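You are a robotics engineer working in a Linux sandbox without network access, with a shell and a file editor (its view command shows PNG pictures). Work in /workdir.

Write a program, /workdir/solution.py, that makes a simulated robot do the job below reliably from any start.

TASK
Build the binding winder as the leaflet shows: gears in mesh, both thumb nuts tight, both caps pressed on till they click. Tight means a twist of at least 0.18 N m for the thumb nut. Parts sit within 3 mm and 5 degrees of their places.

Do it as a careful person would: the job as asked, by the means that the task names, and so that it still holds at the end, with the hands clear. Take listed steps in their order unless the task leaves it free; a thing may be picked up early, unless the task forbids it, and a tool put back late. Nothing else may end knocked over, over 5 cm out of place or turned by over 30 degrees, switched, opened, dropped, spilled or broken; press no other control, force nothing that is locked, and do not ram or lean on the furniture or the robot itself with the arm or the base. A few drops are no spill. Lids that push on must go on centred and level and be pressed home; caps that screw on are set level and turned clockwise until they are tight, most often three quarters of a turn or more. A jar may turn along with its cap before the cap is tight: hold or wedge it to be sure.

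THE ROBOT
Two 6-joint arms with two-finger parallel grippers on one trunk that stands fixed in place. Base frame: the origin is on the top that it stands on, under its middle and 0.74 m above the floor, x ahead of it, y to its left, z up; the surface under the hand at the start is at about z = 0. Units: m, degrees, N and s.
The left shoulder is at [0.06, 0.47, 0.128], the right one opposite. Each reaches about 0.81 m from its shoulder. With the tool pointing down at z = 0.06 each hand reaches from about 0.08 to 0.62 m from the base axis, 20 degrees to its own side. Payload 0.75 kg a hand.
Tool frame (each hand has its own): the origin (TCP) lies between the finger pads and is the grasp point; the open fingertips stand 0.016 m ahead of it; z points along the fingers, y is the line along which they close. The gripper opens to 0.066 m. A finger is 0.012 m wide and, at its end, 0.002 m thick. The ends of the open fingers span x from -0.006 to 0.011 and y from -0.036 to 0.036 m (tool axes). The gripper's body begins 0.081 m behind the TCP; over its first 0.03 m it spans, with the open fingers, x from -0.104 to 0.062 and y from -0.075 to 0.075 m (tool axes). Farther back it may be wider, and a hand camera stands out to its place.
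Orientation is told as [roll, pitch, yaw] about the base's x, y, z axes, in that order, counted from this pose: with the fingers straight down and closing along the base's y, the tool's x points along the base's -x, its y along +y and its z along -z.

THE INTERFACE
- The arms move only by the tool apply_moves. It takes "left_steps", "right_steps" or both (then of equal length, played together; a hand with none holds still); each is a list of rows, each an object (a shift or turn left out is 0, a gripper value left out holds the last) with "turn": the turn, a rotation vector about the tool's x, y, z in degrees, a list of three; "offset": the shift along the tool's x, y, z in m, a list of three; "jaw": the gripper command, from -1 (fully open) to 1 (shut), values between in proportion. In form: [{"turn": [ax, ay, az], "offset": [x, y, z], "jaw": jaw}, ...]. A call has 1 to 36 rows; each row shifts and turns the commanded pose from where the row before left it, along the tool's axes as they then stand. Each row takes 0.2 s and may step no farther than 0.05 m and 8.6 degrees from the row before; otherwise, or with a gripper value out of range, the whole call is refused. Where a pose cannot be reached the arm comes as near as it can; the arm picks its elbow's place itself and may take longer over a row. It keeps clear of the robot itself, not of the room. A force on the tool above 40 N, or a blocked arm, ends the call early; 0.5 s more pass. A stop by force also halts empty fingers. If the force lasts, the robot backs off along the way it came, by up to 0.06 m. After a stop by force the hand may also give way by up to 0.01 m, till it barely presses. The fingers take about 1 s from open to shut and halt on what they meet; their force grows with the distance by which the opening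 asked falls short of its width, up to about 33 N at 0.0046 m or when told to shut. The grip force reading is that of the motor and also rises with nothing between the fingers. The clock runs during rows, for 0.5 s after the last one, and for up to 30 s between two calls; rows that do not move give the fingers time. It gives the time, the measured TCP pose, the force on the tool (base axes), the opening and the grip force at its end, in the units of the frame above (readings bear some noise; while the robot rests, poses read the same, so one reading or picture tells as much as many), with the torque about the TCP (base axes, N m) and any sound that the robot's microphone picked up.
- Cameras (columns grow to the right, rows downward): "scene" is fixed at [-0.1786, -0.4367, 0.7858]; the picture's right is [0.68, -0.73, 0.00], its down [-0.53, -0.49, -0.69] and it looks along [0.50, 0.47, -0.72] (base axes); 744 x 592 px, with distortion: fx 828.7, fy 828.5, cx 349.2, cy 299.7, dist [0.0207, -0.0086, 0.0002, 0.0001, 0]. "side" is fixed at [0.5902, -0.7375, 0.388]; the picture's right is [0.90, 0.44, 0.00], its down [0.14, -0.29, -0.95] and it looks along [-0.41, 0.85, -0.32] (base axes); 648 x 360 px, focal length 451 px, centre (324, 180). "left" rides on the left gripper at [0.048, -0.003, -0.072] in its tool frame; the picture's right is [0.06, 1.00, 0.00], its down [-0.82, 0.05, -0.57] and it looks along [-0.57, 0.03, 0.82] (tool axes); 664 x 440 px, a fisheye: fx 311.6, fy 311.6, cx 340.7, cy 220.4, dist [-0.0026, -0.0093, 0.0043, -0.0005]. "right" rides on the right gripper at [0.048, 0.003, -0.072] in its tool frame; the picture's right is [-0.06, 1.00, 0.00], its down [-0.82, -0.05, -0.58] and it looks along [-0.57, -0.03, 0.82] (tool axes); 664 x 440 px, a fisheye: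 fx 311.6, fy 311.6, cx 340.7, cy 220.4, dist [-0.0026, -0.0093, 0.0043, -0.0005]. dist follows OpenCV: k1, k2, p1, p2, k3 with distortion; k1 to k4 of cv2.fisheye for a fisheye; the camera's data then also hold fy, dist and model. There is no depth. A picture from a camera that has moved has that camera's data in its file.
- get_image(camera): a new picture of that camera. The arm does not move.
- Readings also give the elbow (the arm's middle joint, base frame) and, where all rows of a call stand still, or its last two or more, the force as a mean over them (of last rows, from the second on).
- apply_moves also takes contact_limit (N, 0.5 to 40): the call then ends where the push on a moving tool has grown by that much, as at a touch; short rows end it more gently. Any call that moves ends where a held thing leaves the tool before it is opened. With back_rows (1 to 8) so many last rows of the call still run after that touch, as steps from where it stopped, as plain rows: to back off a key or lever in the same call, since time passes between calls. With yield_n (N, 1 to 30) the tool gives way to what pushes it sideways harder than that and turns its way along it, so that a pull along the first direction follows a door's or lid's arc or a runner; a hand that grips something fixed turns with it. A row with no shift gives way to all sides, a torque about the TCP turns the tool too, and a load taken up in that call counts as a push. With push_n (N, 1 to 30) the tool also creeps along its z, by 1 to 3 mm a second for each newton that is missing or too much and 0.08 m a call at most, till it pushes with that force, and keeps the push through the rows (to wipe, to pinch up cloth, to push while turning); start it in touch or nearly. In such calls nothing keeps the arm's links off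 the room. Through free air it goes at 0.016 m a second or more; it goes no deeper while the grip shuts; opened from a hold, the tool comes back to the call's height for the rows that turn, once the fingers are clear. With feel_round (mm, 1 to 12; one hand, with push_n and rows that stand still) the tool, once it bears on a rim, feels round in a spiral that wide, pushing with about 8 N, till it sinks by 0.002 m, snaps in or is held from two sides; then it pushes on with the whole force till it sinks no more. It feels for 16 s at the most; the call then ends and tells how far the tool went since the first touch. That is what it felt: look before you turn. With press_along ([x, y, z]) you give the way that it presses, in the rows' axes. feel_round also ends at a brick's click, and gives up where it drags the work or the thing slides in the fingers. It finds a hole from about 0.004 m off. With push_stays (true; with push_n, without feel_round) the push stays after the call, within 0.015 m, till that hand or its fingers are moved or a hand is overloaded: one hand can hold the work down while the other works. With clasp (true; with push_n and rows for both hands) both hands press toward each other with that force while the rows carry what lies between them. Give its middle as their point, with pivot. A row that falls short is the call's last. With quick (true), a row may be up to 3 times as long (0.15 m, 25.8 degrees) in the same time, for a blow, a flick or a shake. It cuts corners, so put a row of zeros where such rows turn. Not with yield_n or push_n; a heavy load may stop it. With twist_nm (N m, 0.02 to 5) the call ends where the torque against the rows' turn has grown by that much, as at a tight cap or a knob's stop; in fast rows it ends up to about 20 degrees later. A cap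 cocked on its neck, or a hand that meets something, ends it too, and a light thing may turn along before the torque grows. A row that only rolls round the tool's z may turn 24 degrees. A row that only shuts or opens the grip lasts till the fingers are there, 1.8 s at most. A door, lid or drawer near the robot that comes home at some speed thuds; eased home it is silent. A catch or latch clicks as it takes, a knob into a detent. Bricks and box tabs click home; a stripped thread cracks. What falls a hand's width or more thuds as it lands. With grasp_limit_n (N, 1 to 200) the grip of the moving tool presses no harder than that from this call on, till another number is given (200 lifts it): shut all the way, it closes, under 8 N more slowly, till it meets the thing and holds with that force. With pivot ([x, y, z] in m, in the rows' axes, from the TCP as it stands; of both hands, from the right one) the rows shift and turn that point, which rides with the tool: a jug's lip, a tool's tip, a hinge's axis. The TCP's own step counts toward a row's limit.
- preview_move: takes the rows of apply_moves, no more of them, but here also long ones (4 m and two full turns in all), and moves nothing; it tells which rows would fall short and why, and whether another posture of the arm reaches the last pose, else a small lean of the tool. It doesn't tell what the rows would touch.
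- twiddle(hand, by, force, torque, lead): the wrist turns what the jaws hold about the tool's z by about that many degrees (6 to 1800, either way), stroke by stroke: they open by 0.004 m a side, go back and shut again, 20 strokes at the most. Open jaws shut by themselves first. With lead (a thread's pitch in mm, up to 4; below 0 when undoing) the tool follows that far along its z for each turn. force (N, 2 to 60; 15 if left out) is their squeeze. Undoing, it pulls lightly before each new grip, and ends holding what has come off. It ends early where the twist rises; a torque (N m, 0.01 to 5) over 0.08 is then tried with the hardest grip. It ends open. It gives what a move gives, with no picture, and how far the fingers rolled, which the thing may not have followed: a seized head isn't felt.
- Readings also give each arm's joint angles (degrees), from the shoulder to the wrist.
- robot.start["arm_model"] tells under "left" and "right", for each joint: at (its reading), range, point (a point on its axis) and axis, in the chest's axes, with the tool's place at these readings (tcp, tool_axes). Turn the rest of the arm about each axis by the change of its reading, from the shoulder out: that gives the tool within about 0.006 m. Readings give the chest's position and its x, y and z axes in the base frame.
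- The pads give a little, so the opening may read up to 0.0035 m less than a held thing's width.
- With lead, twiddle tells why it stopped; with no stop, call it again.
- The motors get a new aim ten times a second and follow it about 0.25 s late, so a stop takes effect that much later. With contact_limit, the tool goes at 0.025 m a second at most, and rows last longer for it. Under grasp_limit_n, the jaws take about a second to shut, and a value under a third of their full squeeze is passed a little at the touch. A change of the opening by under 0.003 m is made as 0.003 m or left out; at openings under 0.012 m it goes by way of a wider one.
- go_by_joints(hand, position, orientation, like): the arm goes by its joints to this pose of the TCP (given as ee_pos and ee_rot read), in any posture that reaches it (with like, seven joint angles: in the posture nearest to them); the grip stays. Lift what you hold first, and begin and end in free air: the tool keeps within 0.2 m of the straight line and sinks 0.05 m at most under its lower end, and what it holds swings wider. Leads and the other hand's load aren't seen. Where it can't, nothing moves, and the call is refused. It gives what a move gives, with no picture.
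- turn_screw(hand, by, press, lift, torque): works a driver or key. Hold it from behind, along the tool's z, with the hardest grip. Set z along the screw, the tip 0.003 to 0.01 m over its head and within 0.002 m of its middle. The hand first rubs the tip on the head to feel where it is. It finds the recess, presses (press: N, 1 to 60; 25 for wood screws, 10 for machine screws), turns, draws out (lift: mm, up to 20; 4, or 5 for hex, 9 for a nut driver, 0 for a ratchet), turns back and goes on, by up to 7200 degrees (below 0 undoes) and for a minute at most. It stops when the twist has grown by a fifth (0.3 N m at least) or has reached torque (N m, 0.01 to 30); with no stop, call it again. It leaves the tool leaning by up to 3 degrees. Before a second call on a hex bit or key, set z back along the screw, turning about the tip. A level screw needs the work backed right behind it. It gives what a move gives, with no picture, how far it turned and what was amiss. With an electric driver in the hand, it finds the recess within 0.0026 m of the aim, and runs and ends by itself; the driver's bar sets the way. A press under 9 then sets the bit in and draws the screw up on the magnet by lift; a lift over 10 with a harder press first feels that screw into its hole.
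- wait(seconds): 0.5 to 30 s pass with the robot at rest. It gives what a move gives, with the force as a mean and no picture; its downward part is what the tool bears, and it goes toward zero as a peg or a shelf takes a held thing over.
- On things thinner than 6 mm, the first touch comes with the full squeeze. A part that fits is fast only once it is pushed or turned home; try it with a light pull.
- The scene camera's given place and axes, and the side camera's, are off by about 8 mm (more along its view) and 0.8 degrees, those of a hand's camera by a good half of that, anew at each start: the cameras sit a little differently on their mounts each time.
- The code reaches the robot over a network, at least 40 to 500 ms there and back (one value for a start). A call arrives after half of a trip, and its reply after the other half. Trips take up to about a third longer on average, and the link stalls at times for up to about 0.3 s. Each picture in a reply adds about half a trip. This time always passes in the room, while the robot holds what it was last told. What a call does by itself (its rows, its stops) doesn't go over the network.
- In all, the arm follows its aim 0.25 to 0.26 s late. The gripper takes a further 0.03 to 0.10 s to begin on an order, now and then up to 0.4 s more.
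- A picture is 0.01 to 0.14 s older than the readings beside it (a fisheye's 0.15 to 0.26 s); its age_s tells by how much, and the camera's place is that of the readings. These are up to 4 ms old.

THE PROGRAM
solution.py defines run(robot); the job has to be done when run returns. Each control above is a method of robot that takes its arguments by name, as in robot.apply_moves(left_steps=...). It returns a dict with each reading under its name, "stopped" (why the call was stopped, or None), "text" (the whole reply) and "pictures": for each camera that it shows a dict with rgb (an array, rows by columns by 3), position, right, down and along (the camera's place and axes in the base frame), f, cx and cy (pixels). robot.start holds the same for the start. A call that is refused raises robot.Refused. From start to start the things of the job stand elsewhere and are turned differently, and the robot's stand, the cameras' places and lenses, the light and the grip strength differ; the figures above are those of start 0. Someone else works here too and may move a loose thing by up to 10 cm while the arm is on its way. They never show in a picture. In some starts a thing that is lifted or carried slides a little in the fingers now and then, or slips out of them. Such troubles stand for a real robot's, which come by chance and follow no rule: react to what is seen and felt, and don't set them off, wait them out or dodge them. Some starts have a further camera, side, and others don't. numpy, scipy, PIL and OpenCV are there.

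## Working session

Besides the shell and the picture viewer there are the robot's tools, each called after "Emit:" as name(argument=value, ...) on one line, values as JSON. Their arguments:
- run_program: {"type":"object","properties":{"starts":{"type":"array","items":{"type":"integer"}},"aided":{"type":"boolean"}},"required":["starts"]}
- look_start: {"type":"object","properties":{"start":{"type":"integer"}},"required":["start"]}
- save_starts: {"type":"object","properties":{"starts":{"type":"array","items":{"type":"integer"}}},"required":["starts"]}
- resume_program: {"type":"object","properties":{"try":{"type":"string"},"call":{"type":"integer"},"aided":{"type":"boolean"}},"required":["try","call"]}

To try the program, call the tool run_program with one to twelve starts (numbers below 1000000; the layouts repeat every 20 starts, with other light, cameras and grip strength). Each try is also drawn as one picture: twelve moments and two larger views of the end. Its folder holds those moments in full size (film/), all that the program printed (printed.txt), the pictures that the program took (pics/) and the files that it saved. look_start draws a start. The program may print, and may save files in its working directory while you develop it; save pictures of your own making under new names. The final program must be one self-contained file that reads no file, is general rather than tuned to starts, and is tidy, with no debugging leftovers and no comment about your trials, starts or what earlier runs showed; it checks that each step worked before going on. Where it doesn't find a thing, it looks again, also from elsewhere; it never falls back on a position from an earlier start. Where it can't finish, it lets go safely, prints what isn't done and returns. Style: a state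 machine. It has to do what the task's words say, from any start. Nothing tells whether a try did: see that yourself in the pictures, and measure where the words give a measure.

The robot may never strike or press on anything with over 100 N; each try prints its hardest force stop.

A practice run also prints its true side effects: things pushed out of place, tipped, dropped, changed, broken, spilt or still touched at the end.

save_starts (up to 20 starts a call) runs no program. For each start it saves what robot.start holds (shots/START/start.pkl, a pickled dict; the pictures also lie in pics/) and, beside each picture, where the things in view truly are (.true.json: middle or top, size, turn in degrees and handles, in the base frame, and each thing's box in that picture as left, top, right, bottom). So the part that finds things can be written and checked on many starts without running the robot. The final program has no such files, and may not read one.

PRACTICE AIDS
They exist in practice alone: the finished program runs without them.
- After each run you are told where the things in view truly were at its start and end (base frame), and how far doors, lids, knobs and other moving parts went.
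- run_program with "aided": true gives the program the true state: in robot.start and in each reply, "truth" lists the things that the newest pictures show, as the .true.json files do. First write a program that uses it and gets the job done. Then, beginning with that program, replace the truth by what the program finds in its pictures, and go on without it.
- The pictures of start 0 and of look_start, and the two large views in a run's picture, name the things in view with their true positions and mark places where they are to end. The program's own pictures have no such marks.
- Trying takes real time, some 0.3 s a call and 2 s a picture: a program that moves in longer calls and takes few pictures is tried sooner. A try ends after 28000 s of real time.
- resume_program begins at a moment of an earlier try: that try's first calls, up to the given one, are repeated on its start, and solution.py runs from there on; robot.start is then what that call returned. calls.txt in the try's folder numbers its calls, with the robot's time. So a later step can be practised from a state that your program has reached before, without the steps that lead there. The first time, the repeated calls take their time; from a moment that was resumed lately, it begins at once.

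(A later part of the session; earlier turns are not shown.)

```bash
cd /workdir && cat src/60_scene.py src/67_search.py
```

```text
# ---------------------------------------------------------------- what stands where

class Thing:
    """Something with a known shape. Its pose is kept in the frame of what carries it: a hand, the base or the world."""

    def __init__(self, name, solid, lookalikes=(), telltale=None):
        """At the turns in `lookalikes` it looks the same but for the solid `telltale`."""
        self.name, self.solid = name, solid
        self.lookalikes, self.telltale = lookalikes, telltale
        self.carrier = self.local = self.last_seen = None

    @property
    def pose(self):
        return self.carrier.pose @ self.local if self.carrier else self.local

    def put(self, T, carrier=None):
        self.carrier, self.local = carrier, inv(carrier.pose) @ T if carrier else T

    def forget(self):
        if self.pose is not None:
            self.last_seen = self.pose
        self.carrier = self.local = None

    def edges(self, eye):
        T = self.pose
        return self.solid.edges(apply(inv(T), eye)).moved(T)


def blobs(mask, least):
    """The outlines of a mask's patches, the largest first."""
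    outlines = cv2.findContours(np.uint8(mask), cv2.RETR_EXTERNAL, cv2.CHAIN_APPROX_NONE)[0]
    return [outline[:, 0] for outline in sorted(outlines, key=cv2.contourArea, reverse=True)
            if cv2.contourArea(outline) >= least]


class Scene:
    def __init__(self, parts=()):
        self.board, self.base = Thing("board", BOARD), Thing("base", BASE, (0, np.pi), Solid(*BASE.prisms[3:5]))
        self.leaflet, self.sticks = Thing("leaflet", LEAFLET), Thing("sticks", STICKS)
        self.things = [self.base, self.leaflet, self.sticks, *parts]
        self.random = np.random.default_rng(0)
        self.mapped = self.base_lost = False

    def known(self, *but):
        return [thing for thing in self.things if thing.pose is not None and thing not in but]

    def clearance(self, points, *but):
        """How far the nearest of these points stays from the table, the robot's trunk and all that is known."""
        points = points.reshape(-1, 3)
        nearest = min(points[:, 2].min(), norm(points[:, :2]).min() - TRUNK_RADIUS)
        for thing in (self.board, *self.known(*but)):
            local = apply(inv(thing.pose), points)
            near = (norm(local[:, :2]) < thing.solid.reach + nearest) & (local[:, 2] < thing.solid.height + nearest)
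            if near.any():
                nearest = min(nearest, thing.solid.distance(local[near]).min())
        return nearest

    def unhidden(self, points, eye, *but):
        seen = np.ones(len(points), bool)
        for thing in self.known(*but):
            back = inv(thing.pose)
            seen &= ~thing.solid.hides(apply(back, points), apply(back, eye))
        return seen

    def outlines(self, eye):
        edges = Edges.join([self.base.edges(eye), self.board.edges(eye)])
        return edges[self.unhidden(edges.points, eye)]

    def board_marks(self, eye):
        grid = GRID.moved(self.board.pose)
        edges = Edges.join([self.board.edges(eye), grid[norm(grid.points - eye) < 1.5 * eye[2] + 0.06]])
        return edges[self.unhidden(edges.points, eye)]

    def in_sight(self, thing, T, feature=None):
        """A source of the edges, in its own frame, that a thing or one of its features would show at this pose."""
        def source(eye):
            edges = (feature or thing.solid).edges(eye)
            return edges[self.unhidden(apply(T, edges.points), apply(T, eye), thing)]
        return source

    def spot_base(self, view):
        """The base's pose as this view alone would have it, found by its colour and size."""
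        red, green, blue = np.moveaxis(view.rgb, 2, 0)
        for outline in blobs(view.free & (green > 1.2 * red + 4) & (green > 0.9 * blue), 2000)[:3]:
            middle, sides, angle = cv2.minAreaRect(np.float32(view.on_level(outline, 25 * MM)[:, :2]))
            if not (0.22 < max(sides) < 0.36 and 0.07 < min(sides) < 0.14):
                continue
            yaw = angle * DEG + np.pi / 2 * (sides[0] > sides[1])
            fits = [Fit([(view, view.pose, BASE.edges)], upright((*middle, BOARD.height), yaw + flip),
                        stiffness(5, 30), (20, 10, 5, 2)) for flip in (0, np.pi)]
            fit = max(fits, key=lambda fit: fit.share)
            if fit.share > 0.55 and fit.count > 120:
                return fit.pose
        return None

    def spot_board(self, view):
        """Takes the world's frame from a first view of the base and of the board under it."""
        spotted = self.spot_base(view)
        if spotted is None:
            return False
        self.base.put(upright((*spotted[:2, 3], BOARD.height), yaw_of(spotted)))
        view.pose = self.base.pose @ inv(spotted) @ view.pose
        around = upright((*spotted[:2, 3], 0), wrap(yaw_of(spotted), np.pi))
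        offsets = lattice(span(110, 4), span(230, 4), (0,)) * MM
        guesses = around @ shift(offsets[np.argsort(norm(offsets))])
        rims = BOARD.edges(apply(inv(around), view.pose[:3, 3]))
        for index in np.argsort(-view.match(rims, inv(view.pose) @ guesses, 2.5))[:12:2]:
            self.board.put(guesses[index])
            fit = Fit([(view, view.pose, self.board.edges)], np.eye(4), stiffness((1, 1, 3), 10), (12, 6, 3))
            fit = Fit([(view, view.pose, self.board_marks)], fit.pose, stiffness(1, 10), (3, 2))
            if self.convincing(fit):
                found = fit.pose @ self.board.pose
                self.board.put(upright((*found[:2, 3], 0), yaw_of(found)))
                return True
        self.base.forget()
        self.board.forget()
        return False

    def complete(self, arms, views):
        """Moves the world's frame to the robot's foot, slides the board by whole cells of its grid to where the views
        show its rims, and finds the leaflet that leans behind it."""
        foot = np.mean([arm.calibration.x[6:12] for arm in arms], 0)
        change = inv(upright((foot[3], foot[4], 0), foot[2]))
        for arm in arms:
            arm.calibration.rebase(change)
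        for view in views:
            view.pose = change @ view.pose
        for thing in (self.board, self.base):
            thing.put(change @ thing.pose)
        cells = lattice(span(60, 20), span(60, 20), (0,)) * MM
        board = self.likeliest(BOARD, self.board.pose @ shift(cells[np.argsort(norm(cells))]), views)
        self.board.put(board)
        lean = shift(X * (BOARD.prisms[0].half[0] + 13 * MM)) @ spin(Y, -LEAFLET_SLOPE)
        places = lattice(span(12, 4) + 4, span(80, 2), (0,)) * MM
        seen = self.likeliest(LEAFLET, board @ shift(places[np.argsort(norm(places))]) @ lean, views)
        self.leaflet.put(board @ shift(Y * (inv(board) @ seen)[1, 3]) @ lean)
        say("board", board[:2, 3] / MM, "leaflet", self.leaflet.pose[:2, 3] / MM)
        self.mapped = True

    @staticmethod
    def likeliest(solid, guesses, views):
        scores = [view.match(solid.edges(apply(inv(guesses[0]), view.pose[:3, 3])), inv(view.pose) @ guesses, 2)
                  for view in views]
        return guesses[np.argmax(np.sum(scores, 0))]

    def orient(self, arm, view):
        """Corrects the view's pose by the board, and lets the arm learn from it."""
        if self.board.pose is None and not self.spot_board(view):
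            return False
        carry = adjoint(arm.tool)
        doubt = carry @ arm.calibration.doubt(arm.q) @ carry.T
        for guess, reaches, covariance in self.guesses(view, doubt):
            prior = np.linalg.inv(covariance)
            start = Fit([(view, np.eye(4), self.outlines)], guess, prior, reaches).pose if reaches else guess
            fit = Fit([(view, np.eye(4), self.board_marks)], start, prior, (4, 2), centre=guess)
            if self.convincing(fit):
                view.pose, view.oriented = inv(fit.pose), True
                tool = view.pose @ inv(arm.mount)
                carry = adjoint(inv(tool))
                seen = fit.information - prior + stiffness(10, 100)
                arm.calibration.learn(arm.q, tool, 2 * carry @ np.linalg.inv(seen) @ carry.T)
                arm.calibration.pin(arm.q, tool)
                grey = np.median(view.sample(view.rgb, view.pixels(fit.edges.points)), 0)
                arm.cast = view.cast = grey / grey[1]
                return True
        return False

    def guesses(self, view, doubt):
        """Poses of the world in the camera's frame to start from, how far to search, and how unsure they are."""
        expected = inv(view.pose)
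        draws = expected @ nudge(self.random.multivariate_normal(np.zeros(6), doubt, 400))
        blur = np.std(view.project(apply(draws, view.on_level(view.centre, BOARD.height))), 0).max()
        if blur < 3:
            yield expected, (), doubt
        if blur < 12:
            yield expected, (12, 6), doubt
        spotted = self.spot_base(view)
        if spotted is not None:
            flip = spin(UP, np.pi * (spotted[:3, 0] @ self.base.pose[:3, 0] < 0))
            yield expected @ spotted @ flip @ inv(self.base.pose), (8, 4), np.linalg.inv(stiffness(3, 20))
        edges = self.outlines(view.pose[:3, 3])
        edges = edges[view.within(view.free, view.pixels(edges.points))]
        if len(edges) > 20:
            draws[0] = expected
            for index in np.argsort(-view.match(edges, draws, 4))[:3]:
                yield draws[index], (16, 8, 4), 2 * doubt

    def convincing(self, fit):
        """Whether the grid's lines were found in both directions."""
        lines = fit.edges.kind == Edges.LINE
        lengthwise = np.abs(fit.edges.along @ self.board.pose[:3, 1]) > 0.7
        return all(fit.hits[chosen].sum() > 0.25 * chosen.sum() + 8 for chosen in (lines & lengthwise, lines & ~lengthwise))

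    def track_base(self, view):
        """Keeps the base's place up to date, for it slides when it is pushed."""
        base = self.base.pose

        def source(eye):
            eye = apply(base, eye)
            groups = [(thing, thing.edges(eye)) for thing in self.things if self.base in (thing, thing.carrier)]
            return Edges.join([edges[self.unhidden(edges.points, eye, thing)] for thing, edges in groups]).moved(inv(base))
        prior = stiffness((0.01, 0.01, 0.4), (0.8, 0.8, 0.01))
        fit = Fit([(view, view.pose, source)], base, prior, (4, 2))
        if fit.count < 40:
            return
        fits = [Fit([(view, view.pose, source)], base, prior / 9, (14, 7, 3, 2))]
        if max(fit.share, fits[0].share) < 0.7:
            offsets = lattice(span(4, 1), span(14, 2), span(14, 2), (0,))
            offsets = offsets[np.argsort(norm(offsets))]
            guesses = base @ upright(offsets[:, 1:] * MM, offsets[:, 0] * DEG)
            guess = guesses[np.argmax(view.match(fit.edges[::2], inv(view.pose) @ guesses, 2))]
            fits.append(Fit([(view, view.pose, source)], guess, prior / 9, (6, 3, 2)))
        better = [other for other in fits if other.share > fit.share + (0.05 if other.share > 0.7 else 0.1)]
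        fit = max(better, key=lambda fit: fit.share, default=fit)
        found = fit.pose if fit.share > 0.5 else None
        if found is None and self.mapped and (self.base_lost or fit.count > 100 and fit.share < 0.35):
            found = self.spot_base(view)
            self.base_lost = found is None
        if found is not None:
            found = upright((*found[:2, 3], BOARD.height), yaw_of(base) + wrap(yaw_of(found) - yaw_of(base), np.pi))
            moved = norm(apply(found, BASE.prisms[0].points) - apply(base, BASE.prisms[0].points)).max()
            if moved > 2.5 * MM or BASE.distance(apply(inv(base), view.pose[:3, 3])) < 0.16 or not self.mapped:
                self.base.put(found)
            self.base_lost = False
        say("  base %.2f" % fit.share, fit.count, nudge_of(inv(base) @ self.base.pose)[2:5] / spreads(1, 1)[2:5], view.oriented) if self.mapped and (fit.share < 0.65 or not view.oriented or norm((base - self.base.pose)[:3, 3]) > 0.5 * MM) else 0


# ---------------------------------------------------------------- finding the parts

class Finder:
    """Spots a part by a painted circle seen from above, then lays its whole shape on the pictures."""
    CELL = 2 * MM

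    def __init__(self, scene):
        self.scene = scene

    def hints(self, part, view, level):
        """The likeliest places of the part's mark if its foot is about at this level: score, place and view."""
        across, along = np.arange(-0.3, 0.24, self.CELL), span(0.52, self.CELL)
        cells = np.stack(np.broadcast_arrays(across[:, None], along, part.mark[2] + level), -1)
        places = apply(self.scene.board.pose, cells)
        pixels = view.pixels(places)
        sight = view.pose[:3, 3] - places
        seen = np.float32(view.within(view.free, pixels) & (unit(sight)[..., 2] > 0.5) & (norm(sight) < 0.45))
        edginess, paint = (view.sample(image, pixels) * seen for image in (view.edginess(), view.paint(part.paint)))

        def round_about(values, radius):
            steps = span(radius + 2 * self.CELL, self.CELL)
            ring = ramp(np.abs(np.hypot(steps[:, None], steps) - radius), self.CELL, 0)
            return cv2.filter2D(values, -1, np.float32(ring / ring.sum()))
        rim, inside = part.mark_radii
        score = round_about(edginess, rim) * round_about(paint, inside) * (1 - 0.8 * round_about(edginess, rim + 7 * MM))
        peaks = (score == cv2.dilate(score, np.ones((11, 11), np.uint8))) & (score > 0.08)
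        peaks[peaks] = self.scene.unhidden(places[peaks] + UP * 4 * MM, view.pose[:3, 3], part, self.scene.base)
        return [(score[peaks][index], places[peaks][index], view) for index in np.argsort(-score[peaks])[:4]]

    def supports(self, part, place):
        """The planes that a part near this place may rest on: the board, the table, both at the board's rim,
        or a large flat thing. The plate is not looked for at the rim, whose long edges pass for its own."""
        board, half = self.scene.board.pose, BOARD.prisms[0].half
        local = apply(inv(board), place)[:2]
        side = np.argmax(np.abs(local) - half)
        beyond, out = abs(local[side]) - half[side], np.eye(3)[side] * np.sign(local[side])
        if isinstance(part, Plate) and beyond > -15 * MM:
            return []
        planes = [board @ shift(UP * (BOARD.height + rise)) for rise in part.raised if beyond < 20 * MM]
        if beyond > part.mark_radii[0] - 12 * MM:
            planes.append(board)
        at_rim = -20 * MM - part.solid.reach + part.mark_radii[0] < beyond < part.solid.reach + 12 * MM
        if at_rim and not isinstance(part, Plate):
            rim = board @ shift(out * half[side] + UP * BOARD.height)
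            planes += list(rim @ spin(np.cross(UP, out), np.array([10, 15, 20, 26, 32]) * DEG))
        for thing in self.scene.known(part, self.scene.leaflet):
            slab = thing.solid.prisms[0]
            if slab.reach > 0.1 and slab.outside(apply(inv(thing.pose), place)[:2]) < 20 * MM:
                planes.append(thing.pose @ shift(UP * slab.z1))
        base = self.scene.base.pose
        if norm(apply(inv(base), place)[:2] - part.seat[:2]) < 50 * MM:
            planes += [base @ shift(UP * (part.seat[2] + height)) for height in part.stops()]
        return planes

    def standing(self, part, place):
        """Planes and poses on them in which a part may be found with its mark near this place."""
        return [(plane, np.eye(4)) for plane in self.supports(part, place)]

    def lying(self, part, place):
        return [(plane, lie) for plane in self.supports(part, place) if tilt_of(plane) < DEG for lie in part.lies()]

    def leaning(self, part, place):
        if BASE.prisms[0].outside(apply(inv(self.scene.base.pose), place)[:2]) > min(part.solid.reach, 60 * MM):
            return []
        tips = pose(turn(np.vstack([np.zeros(3), circle(16 * DEG, 6), circle(32 * DEG, 10)])))
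        return [(shift(place + UP * rise) @ tip @ shift(-UP * part.mark[2]), np.eye(4))
                for rise in (-6 * MM, 6 * MM) for tip in tips]

    def settled(self, part, T):
        """The pose laid flat on the level support that it nearly rests on, if there is one."""
        for plane in self.supports(part, apply(T, part.mark)):
            if tilt_of(plane) < DEG and tilt_of(T) < 5 * DEG and abs(plane[2, 3] - T[2, 3]) < 1.5 * MM:
                return upright((*T[:2, 3], plane[2, 3]), yaw_of(T))
        return T

    def best_guess(self, part, view, starts, reach, ways=None):
        """The best of these poses, each shifted about along two ways, or else on its support."""
        offsets = lattice(span(reach, 1.5 * MM), span(reach, 1.5 * MM))
        offsets = shift(offsets[np.argsort(norm(offsets))] @ (footing(starts[0])[:, :2] if ways is None else ways).T)
        blur = np.clip(round(0.6 * MM * view.focal[0] / norm((view.pose - starts[0])[:3, 3])), 1, 2)
        best, most = None, -np.inf
        for start in starts:
            edges = part.solid.edges(apply(inv(start), view.pose[:3, 3]))
            scores = view.match(edges, inv(view.pose) @ offsets @ start, blur)
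            if scores.max() > most:
                best, most = offsets[np.argmax(scores)] @ start, scores.max()
        return best

    def fit(self, part, views, guess, prior=None, reaches=(6, 3, 2)):
        """Fits the part to the views; notes how well its paint shows in the first, and how much of it does."""
        if prior is None:
            prior = stiffness((0.2, 0.2, 4), (4, 4, 0.3)) if tilt_of(guess) < 3 * DEG else stiffness(3, (4, 4, 1.5))
        if fallen(guess) and not part.carrier:
            level = adjoint(pose(guess[:3, :3]))
            prior = level.T @ stiffness((1, 1, 6), (4, 4, 0.4)) @ level
        solid = part.close_up if part.close_up and isinstance(part.carrier, Arm) else part.solid
        source = self.scene.in_sight(part, guess, solid)
        fit = Fit([(view, view.pose, source) for view in views], guess, prior, reaches)
        view = views[0]
        pixels = view.pixels(apply(fit.pose, part.mark + circle(part.mark_radii[1])))
        fit.paint = np.mean(view.sample(view.paint(part.paint), pixels[view.within(view.free, pixels)]).tolist() or 0.4)
        eye = apply(inv(fit.pose), view.pose[:3, 3])
        edge_on = isinstance(part, Plate) and abs(unit(eye * (1, 0, 1))[2]) < 0.35
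        fit.shown = 0 if edge_on else fit.count / max(len(solid.edges(eye)), 1)
        fit.worth = fit.hits.sum() / (fit.count + 10) - 0.02 * (tilt_of(fit.pose) > 3 * DEG) - 0.04 * fallen(fit.pose)
        return fit

    def examine(self, part, view, place, plane, lie):
        """Fits the part on a plane, with its mark about in line with this place. The hint may be off by some way, for
        a part's side can pass for its top."""
        yaws = np.arange(0, 360, 15) * DEG if fallen(lie) else np.array(part.trial_yaws)
        reach = 12 * MM if fallen(lie) or len(yaws) <= 3 else 3 * MM
        mark = apply(lie, part.mark * (1, 1, 0.5 if fallen(lie) else 1))
        eye, place = apply(inv(plane), np.array([view.pose[:3, 3], place]))
        spot = eye + (place - eye) * (mark[2] - eye[2]) / (place - eye)[2]
        starts = plane @ upright(spot, yaws) @ shift(-mark) @ lie
        return self.fit(part, [view], self.best_guess(part, view, starts, reach))

    @staticmethod
    def showing(views, T):
        return [view for view in views
                if view.within(view.free, view.pixels(T[:3, 3])) and norm((view.pose - T)[:3, 3]) < 0.42]

    def vacant(self, part, T):
        """Whether the part would find room at this pose."""
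        return self.scene.clearance(apply(T, circle(5 * MM, 4) + UP * 6 * MM), part) > 2 * MM

    def candidates(self, part, views, hints, manner):
        """Fits of the part in this manner at the best hints, each to all views that show its place."""
        found = []
        for _, place, view in sorted(hints, key=lambda hint: -hint[0])[:12 if manner == self.standing else 5]:
            fits = [self.examine(part, view, place, plane, lie) for plane, lie in manner(part, place)]
            fits = [fit for fit in fits
                    if fit.share > 0.55 and fit.paint > 0.5 and fit.shown > 0.5 and self.vacant(part, fit.pose)]
            for fit in sorted(fits, key=lambda fit: -fit.worth)[:3]:
                others = [other for other in self.showing(views, fit.pose) if other is not view]
                found.append(self.fit(part, [view] + others, fit.pose))
                say("  candidate", manner.__name__, fit.pose[:3, 3] / MM, tilt_of(fit.pose) / DEG, "%.2f %.2f" % (fit.share, found[-1].worth), len(others))
            if sum(fit.worth > 0.65 for fit in found) > 2:
                break
        return found

    def find(self, part, views, fresh, least=0.6):
        """Looks for a part in the fresh ones of these views, and notes its pose if all that show the place bear it out.
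        A dropped part may have fallen over, or have come to lean on the winder."""
        levels = np.array([9, 34, 59]) * MM if part.dropped else [part.raised[0] + 9 * MM]
        hints = [hint for view in fresh for level in levels for hint in self.hints(part, view, level)]
        found, of_seat = [], self.showing(views, self.scene.base.pose @ shift(part.seat))
        if part.last_seen is not None and of_seat:
            found = [fit for fit in self.on_pin(part, of_seat, part.last_seen) if fit.paint > 0.4 and fit.worth > 0.55]
        if part.pose is not None and self.showing(views, part.pose):
            found.append(self.fit(part, self.showing(views, part.pose), part.pose))
        found += self.candidates(part, views, hints, self.standing)
        for manner in (self.lying, self.leaning):
            if part.dropped and not any(fit.worth > 0.74 for fit in found):
                found += self.candidates(part, views, hints, manner)
        best = max(found, key=lambda fit: fit.worth, default=None)
        say("best", part.name, best and "%.2f" % best.worth, *("%.2f" % f.worth for f in sorted(found, key=lambda f: -f.worth) if norm((f.pose - best.pose)[:3, 3]) > 0.02))
        if best is None or best.worth < least:
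            part.put(None)
        else:
            part.put(self.settled(part, best.pose))
            self.vote(part, self.showing(views, best.pose))
            if isinstance(part, Puck) and part.dropped:
                self.tell_ends(part, views)

    def follow(self, part, view, reach):
        """Refits a part that should lie within reach of where it was; tells whether it does."""
        starts = part.pose @ spin(UP, np.array(part.near_yaws))
        fit = max((self.fit(part, [view], guess) for guess in (part.pose, self.best_guess(part, view, starts, reach))),
                  key=lambda fit: fit.worth)
        say("follow %.2f %.1f" % (fit.share, fit.paint), fit.count, nudge_of(inv(part.pose) @ fit.pose) / spreads(1, 1))
        return self.accept(part, fit, part.carrier)

    @staticmethod
    def accept(part, fit, carrier):
        believable = fit.worth > (0.7 if fit.paint < 0.4 else 0.52 if part.paint == "white" else 0.42)
        if believable:
            part.put(fit.pose, carrier)
        return believable

    def follow_held(self, part, view):
        """Refits a part in the fingers, where it may have slid and swung."""
        hand, was = part.carrier.pose, part.pose
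        firm, loose = stiffness((part.sway, part.sway, 3), (0.7, 0.7, 1.5)), stiffness(part.swing, 3)
        fits = [self.fit(part, [view], was, firm, (5, 3, 2)), self.fit(part, [view], was, loose, (12, 6, 3, 2))]
        if max(fit.worth for fit in fits) < 0.72:
            swung = hand @ shift(FINGERTIP) @ spin(Y, span(6, 1.5) * part.swing * DEG) @ shift(-FINGERTIP) @ part.local
            fits.append(self.fit(part, [view], self.best_guess(part, view, swung, 12 * MM, hand[:3, ::2][:, :2]), loose))
        fits[0].worth += 0.05
        pads = apply(hand, FINGERTIP - np.outer((0, 5, 10), UP * MM))
        for fit in fits:
            fit.worth *= part.solid.distance(apply(inv(fit.pose), pads)).min() < MM
        fit = max(fits, key=lambda fit: fit.worth)
        say("held", *("%.2f" % f.worth for f in fits), "p%.1f" % fit.paint, nudge_of(inv(hand) @ fit.pose @ inv(part.local))[:3] / DEG, (inv(hand) @ fit.pose - part.local)[:3, 3] / MM)
        return self.accept(part, fit, part.carrier)

    def on_pin(self, part, views, last):
        """Fits at each height at which the part may have come to rest on its pin, turned as it last was."""
        base = self.scene.base.pose
        starts = [base @ upright(part.seat + UP * height, yaw_of(inv(base) @ last)) for height in part.stops()]
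        return [self.fit(part, views, start, stiffness((0.4, 0.4, 4), (0.6, 0.6, 0.1))) for start in starts]

    def follow_seated(self, part, view):
        """Refits a part on its pin; in doubt it is as high as the hand felt it to be."""
        fits = self.on_pin(part, [view], part.pose)
        fit = max(fits, key=lambda fit: fit.worth + 0.1 * (abs(fit.pose[2, 3] - part.pose[2, 3]) < 1.5 * MM))
        say("on pin", *("%.0f:%.2f" % (h / MM, f.worth) for h, f in zip(part.stops(), fits)), "p%.1f" % fit.paint)
        return self.accept(part, fit, self.scene.base) and part.over_seat(self.scene.base)

    def follow_turn(self, part, view):
        """Keeps a seated part's yaw up to date, for the gears turn when they are touched. Tells whether it shows."""
        if len(part.trial_yaws) == 1 or isinstance(part, Plate) or norm((view.pose - part.pose)[:3, 3]) > 0.2:
            return False
        prior = stiffness((0.01, 0.01, 4), (0.3, 0.3, 0.01))
        fits = [self.fit(part, [view], start, prior, (4, 2)) for start in part.pose @ spin(UP, np.array(part.near_yaws))]
        fits[0].worth += 0.04
        fit = max(fits, key=lambda fit: fit.worth)
        shows = fit.worth > 0.5 and np.linalg.inv(fit.information)[2, 2] < DEG ** 2
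        if shows:
            say("  turned", part.name, yaw_of(inv(part.pose) @ fit.pose) / DEG, "%.2f" % fit.worth) if abs(yaw_of(inv(part.pose) @ fit.pose)) > 1.5 * DEG else 0
            part.put(part.pose @ spin(UP, yaw_of(inv(part.pose) @ fit.pose)), part.carrier)
        return shows

    def vote(self, thing, views):
        """Decides between turns that look alike but for one telltale feature."""
        if thing.telltale is None or not views or fallen(thing.pose):
            return
        poses, scores = thing.pose @ spin(UP, np.array(thing.lookalikes)), []
        for T in poses:
            sight = self.scene.in_sight(thing, T, thing.telltale)
            fit = Fit([(view, view.pose, sight) for view in views], T, stiffness(0.1, 0.1), (2,))
            scores.append(np.sum(fit.merit / (1 + (fit.miss / 0.7) ** 2)) / (fit.count + 5))
        say("vote", thing.name, np.array(scores) * 10)
        scores[0] += 0.02
        thing.put(poses[np.argmax(scores)], thing.carrier)

    def tell_ends(self, puck, views):
        """Turns a dropped nut or cap end for end if the dark spot of its hole is not where it is taken to be. In doubt
        it points as it did when it was last seen."""
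        ends = puck.pose, puck.pose @ shift(UP * puck.solid.height) @ spin(Y, np.pi)
        score = 0.0 if puck.last_seen is None else 0.03 * puck.last_seen[:3, 2] @ puck.pose[:3, 2]
        for view, (end, sign) in itertools.product(views, zip(ends, (1, -1))):
            eye = apply(inv(end), view.pose[:3, 3])
            centre, ring = (view.pixels(apply(end, circle(radius))) for radius in (0.7 * MM, 6 * MM))
            if unit(eye)[2] < -0.4 and norm(eye) < 0.3 and view.within(view.free, ring).all():
                dark, light = (np.median(view.sample(view.rgb, pixels).sum(1)) + 15 for pixels in (centre, ring))
                say("  end", sign, "%.2f %.2f" % (unit(eye)[2], dark / light), norm(eye) / MM)
                score -= sign * unit(eye)[2] * (0.65 - dark / light)
        puck.put(ends[int(score < 0)])
```

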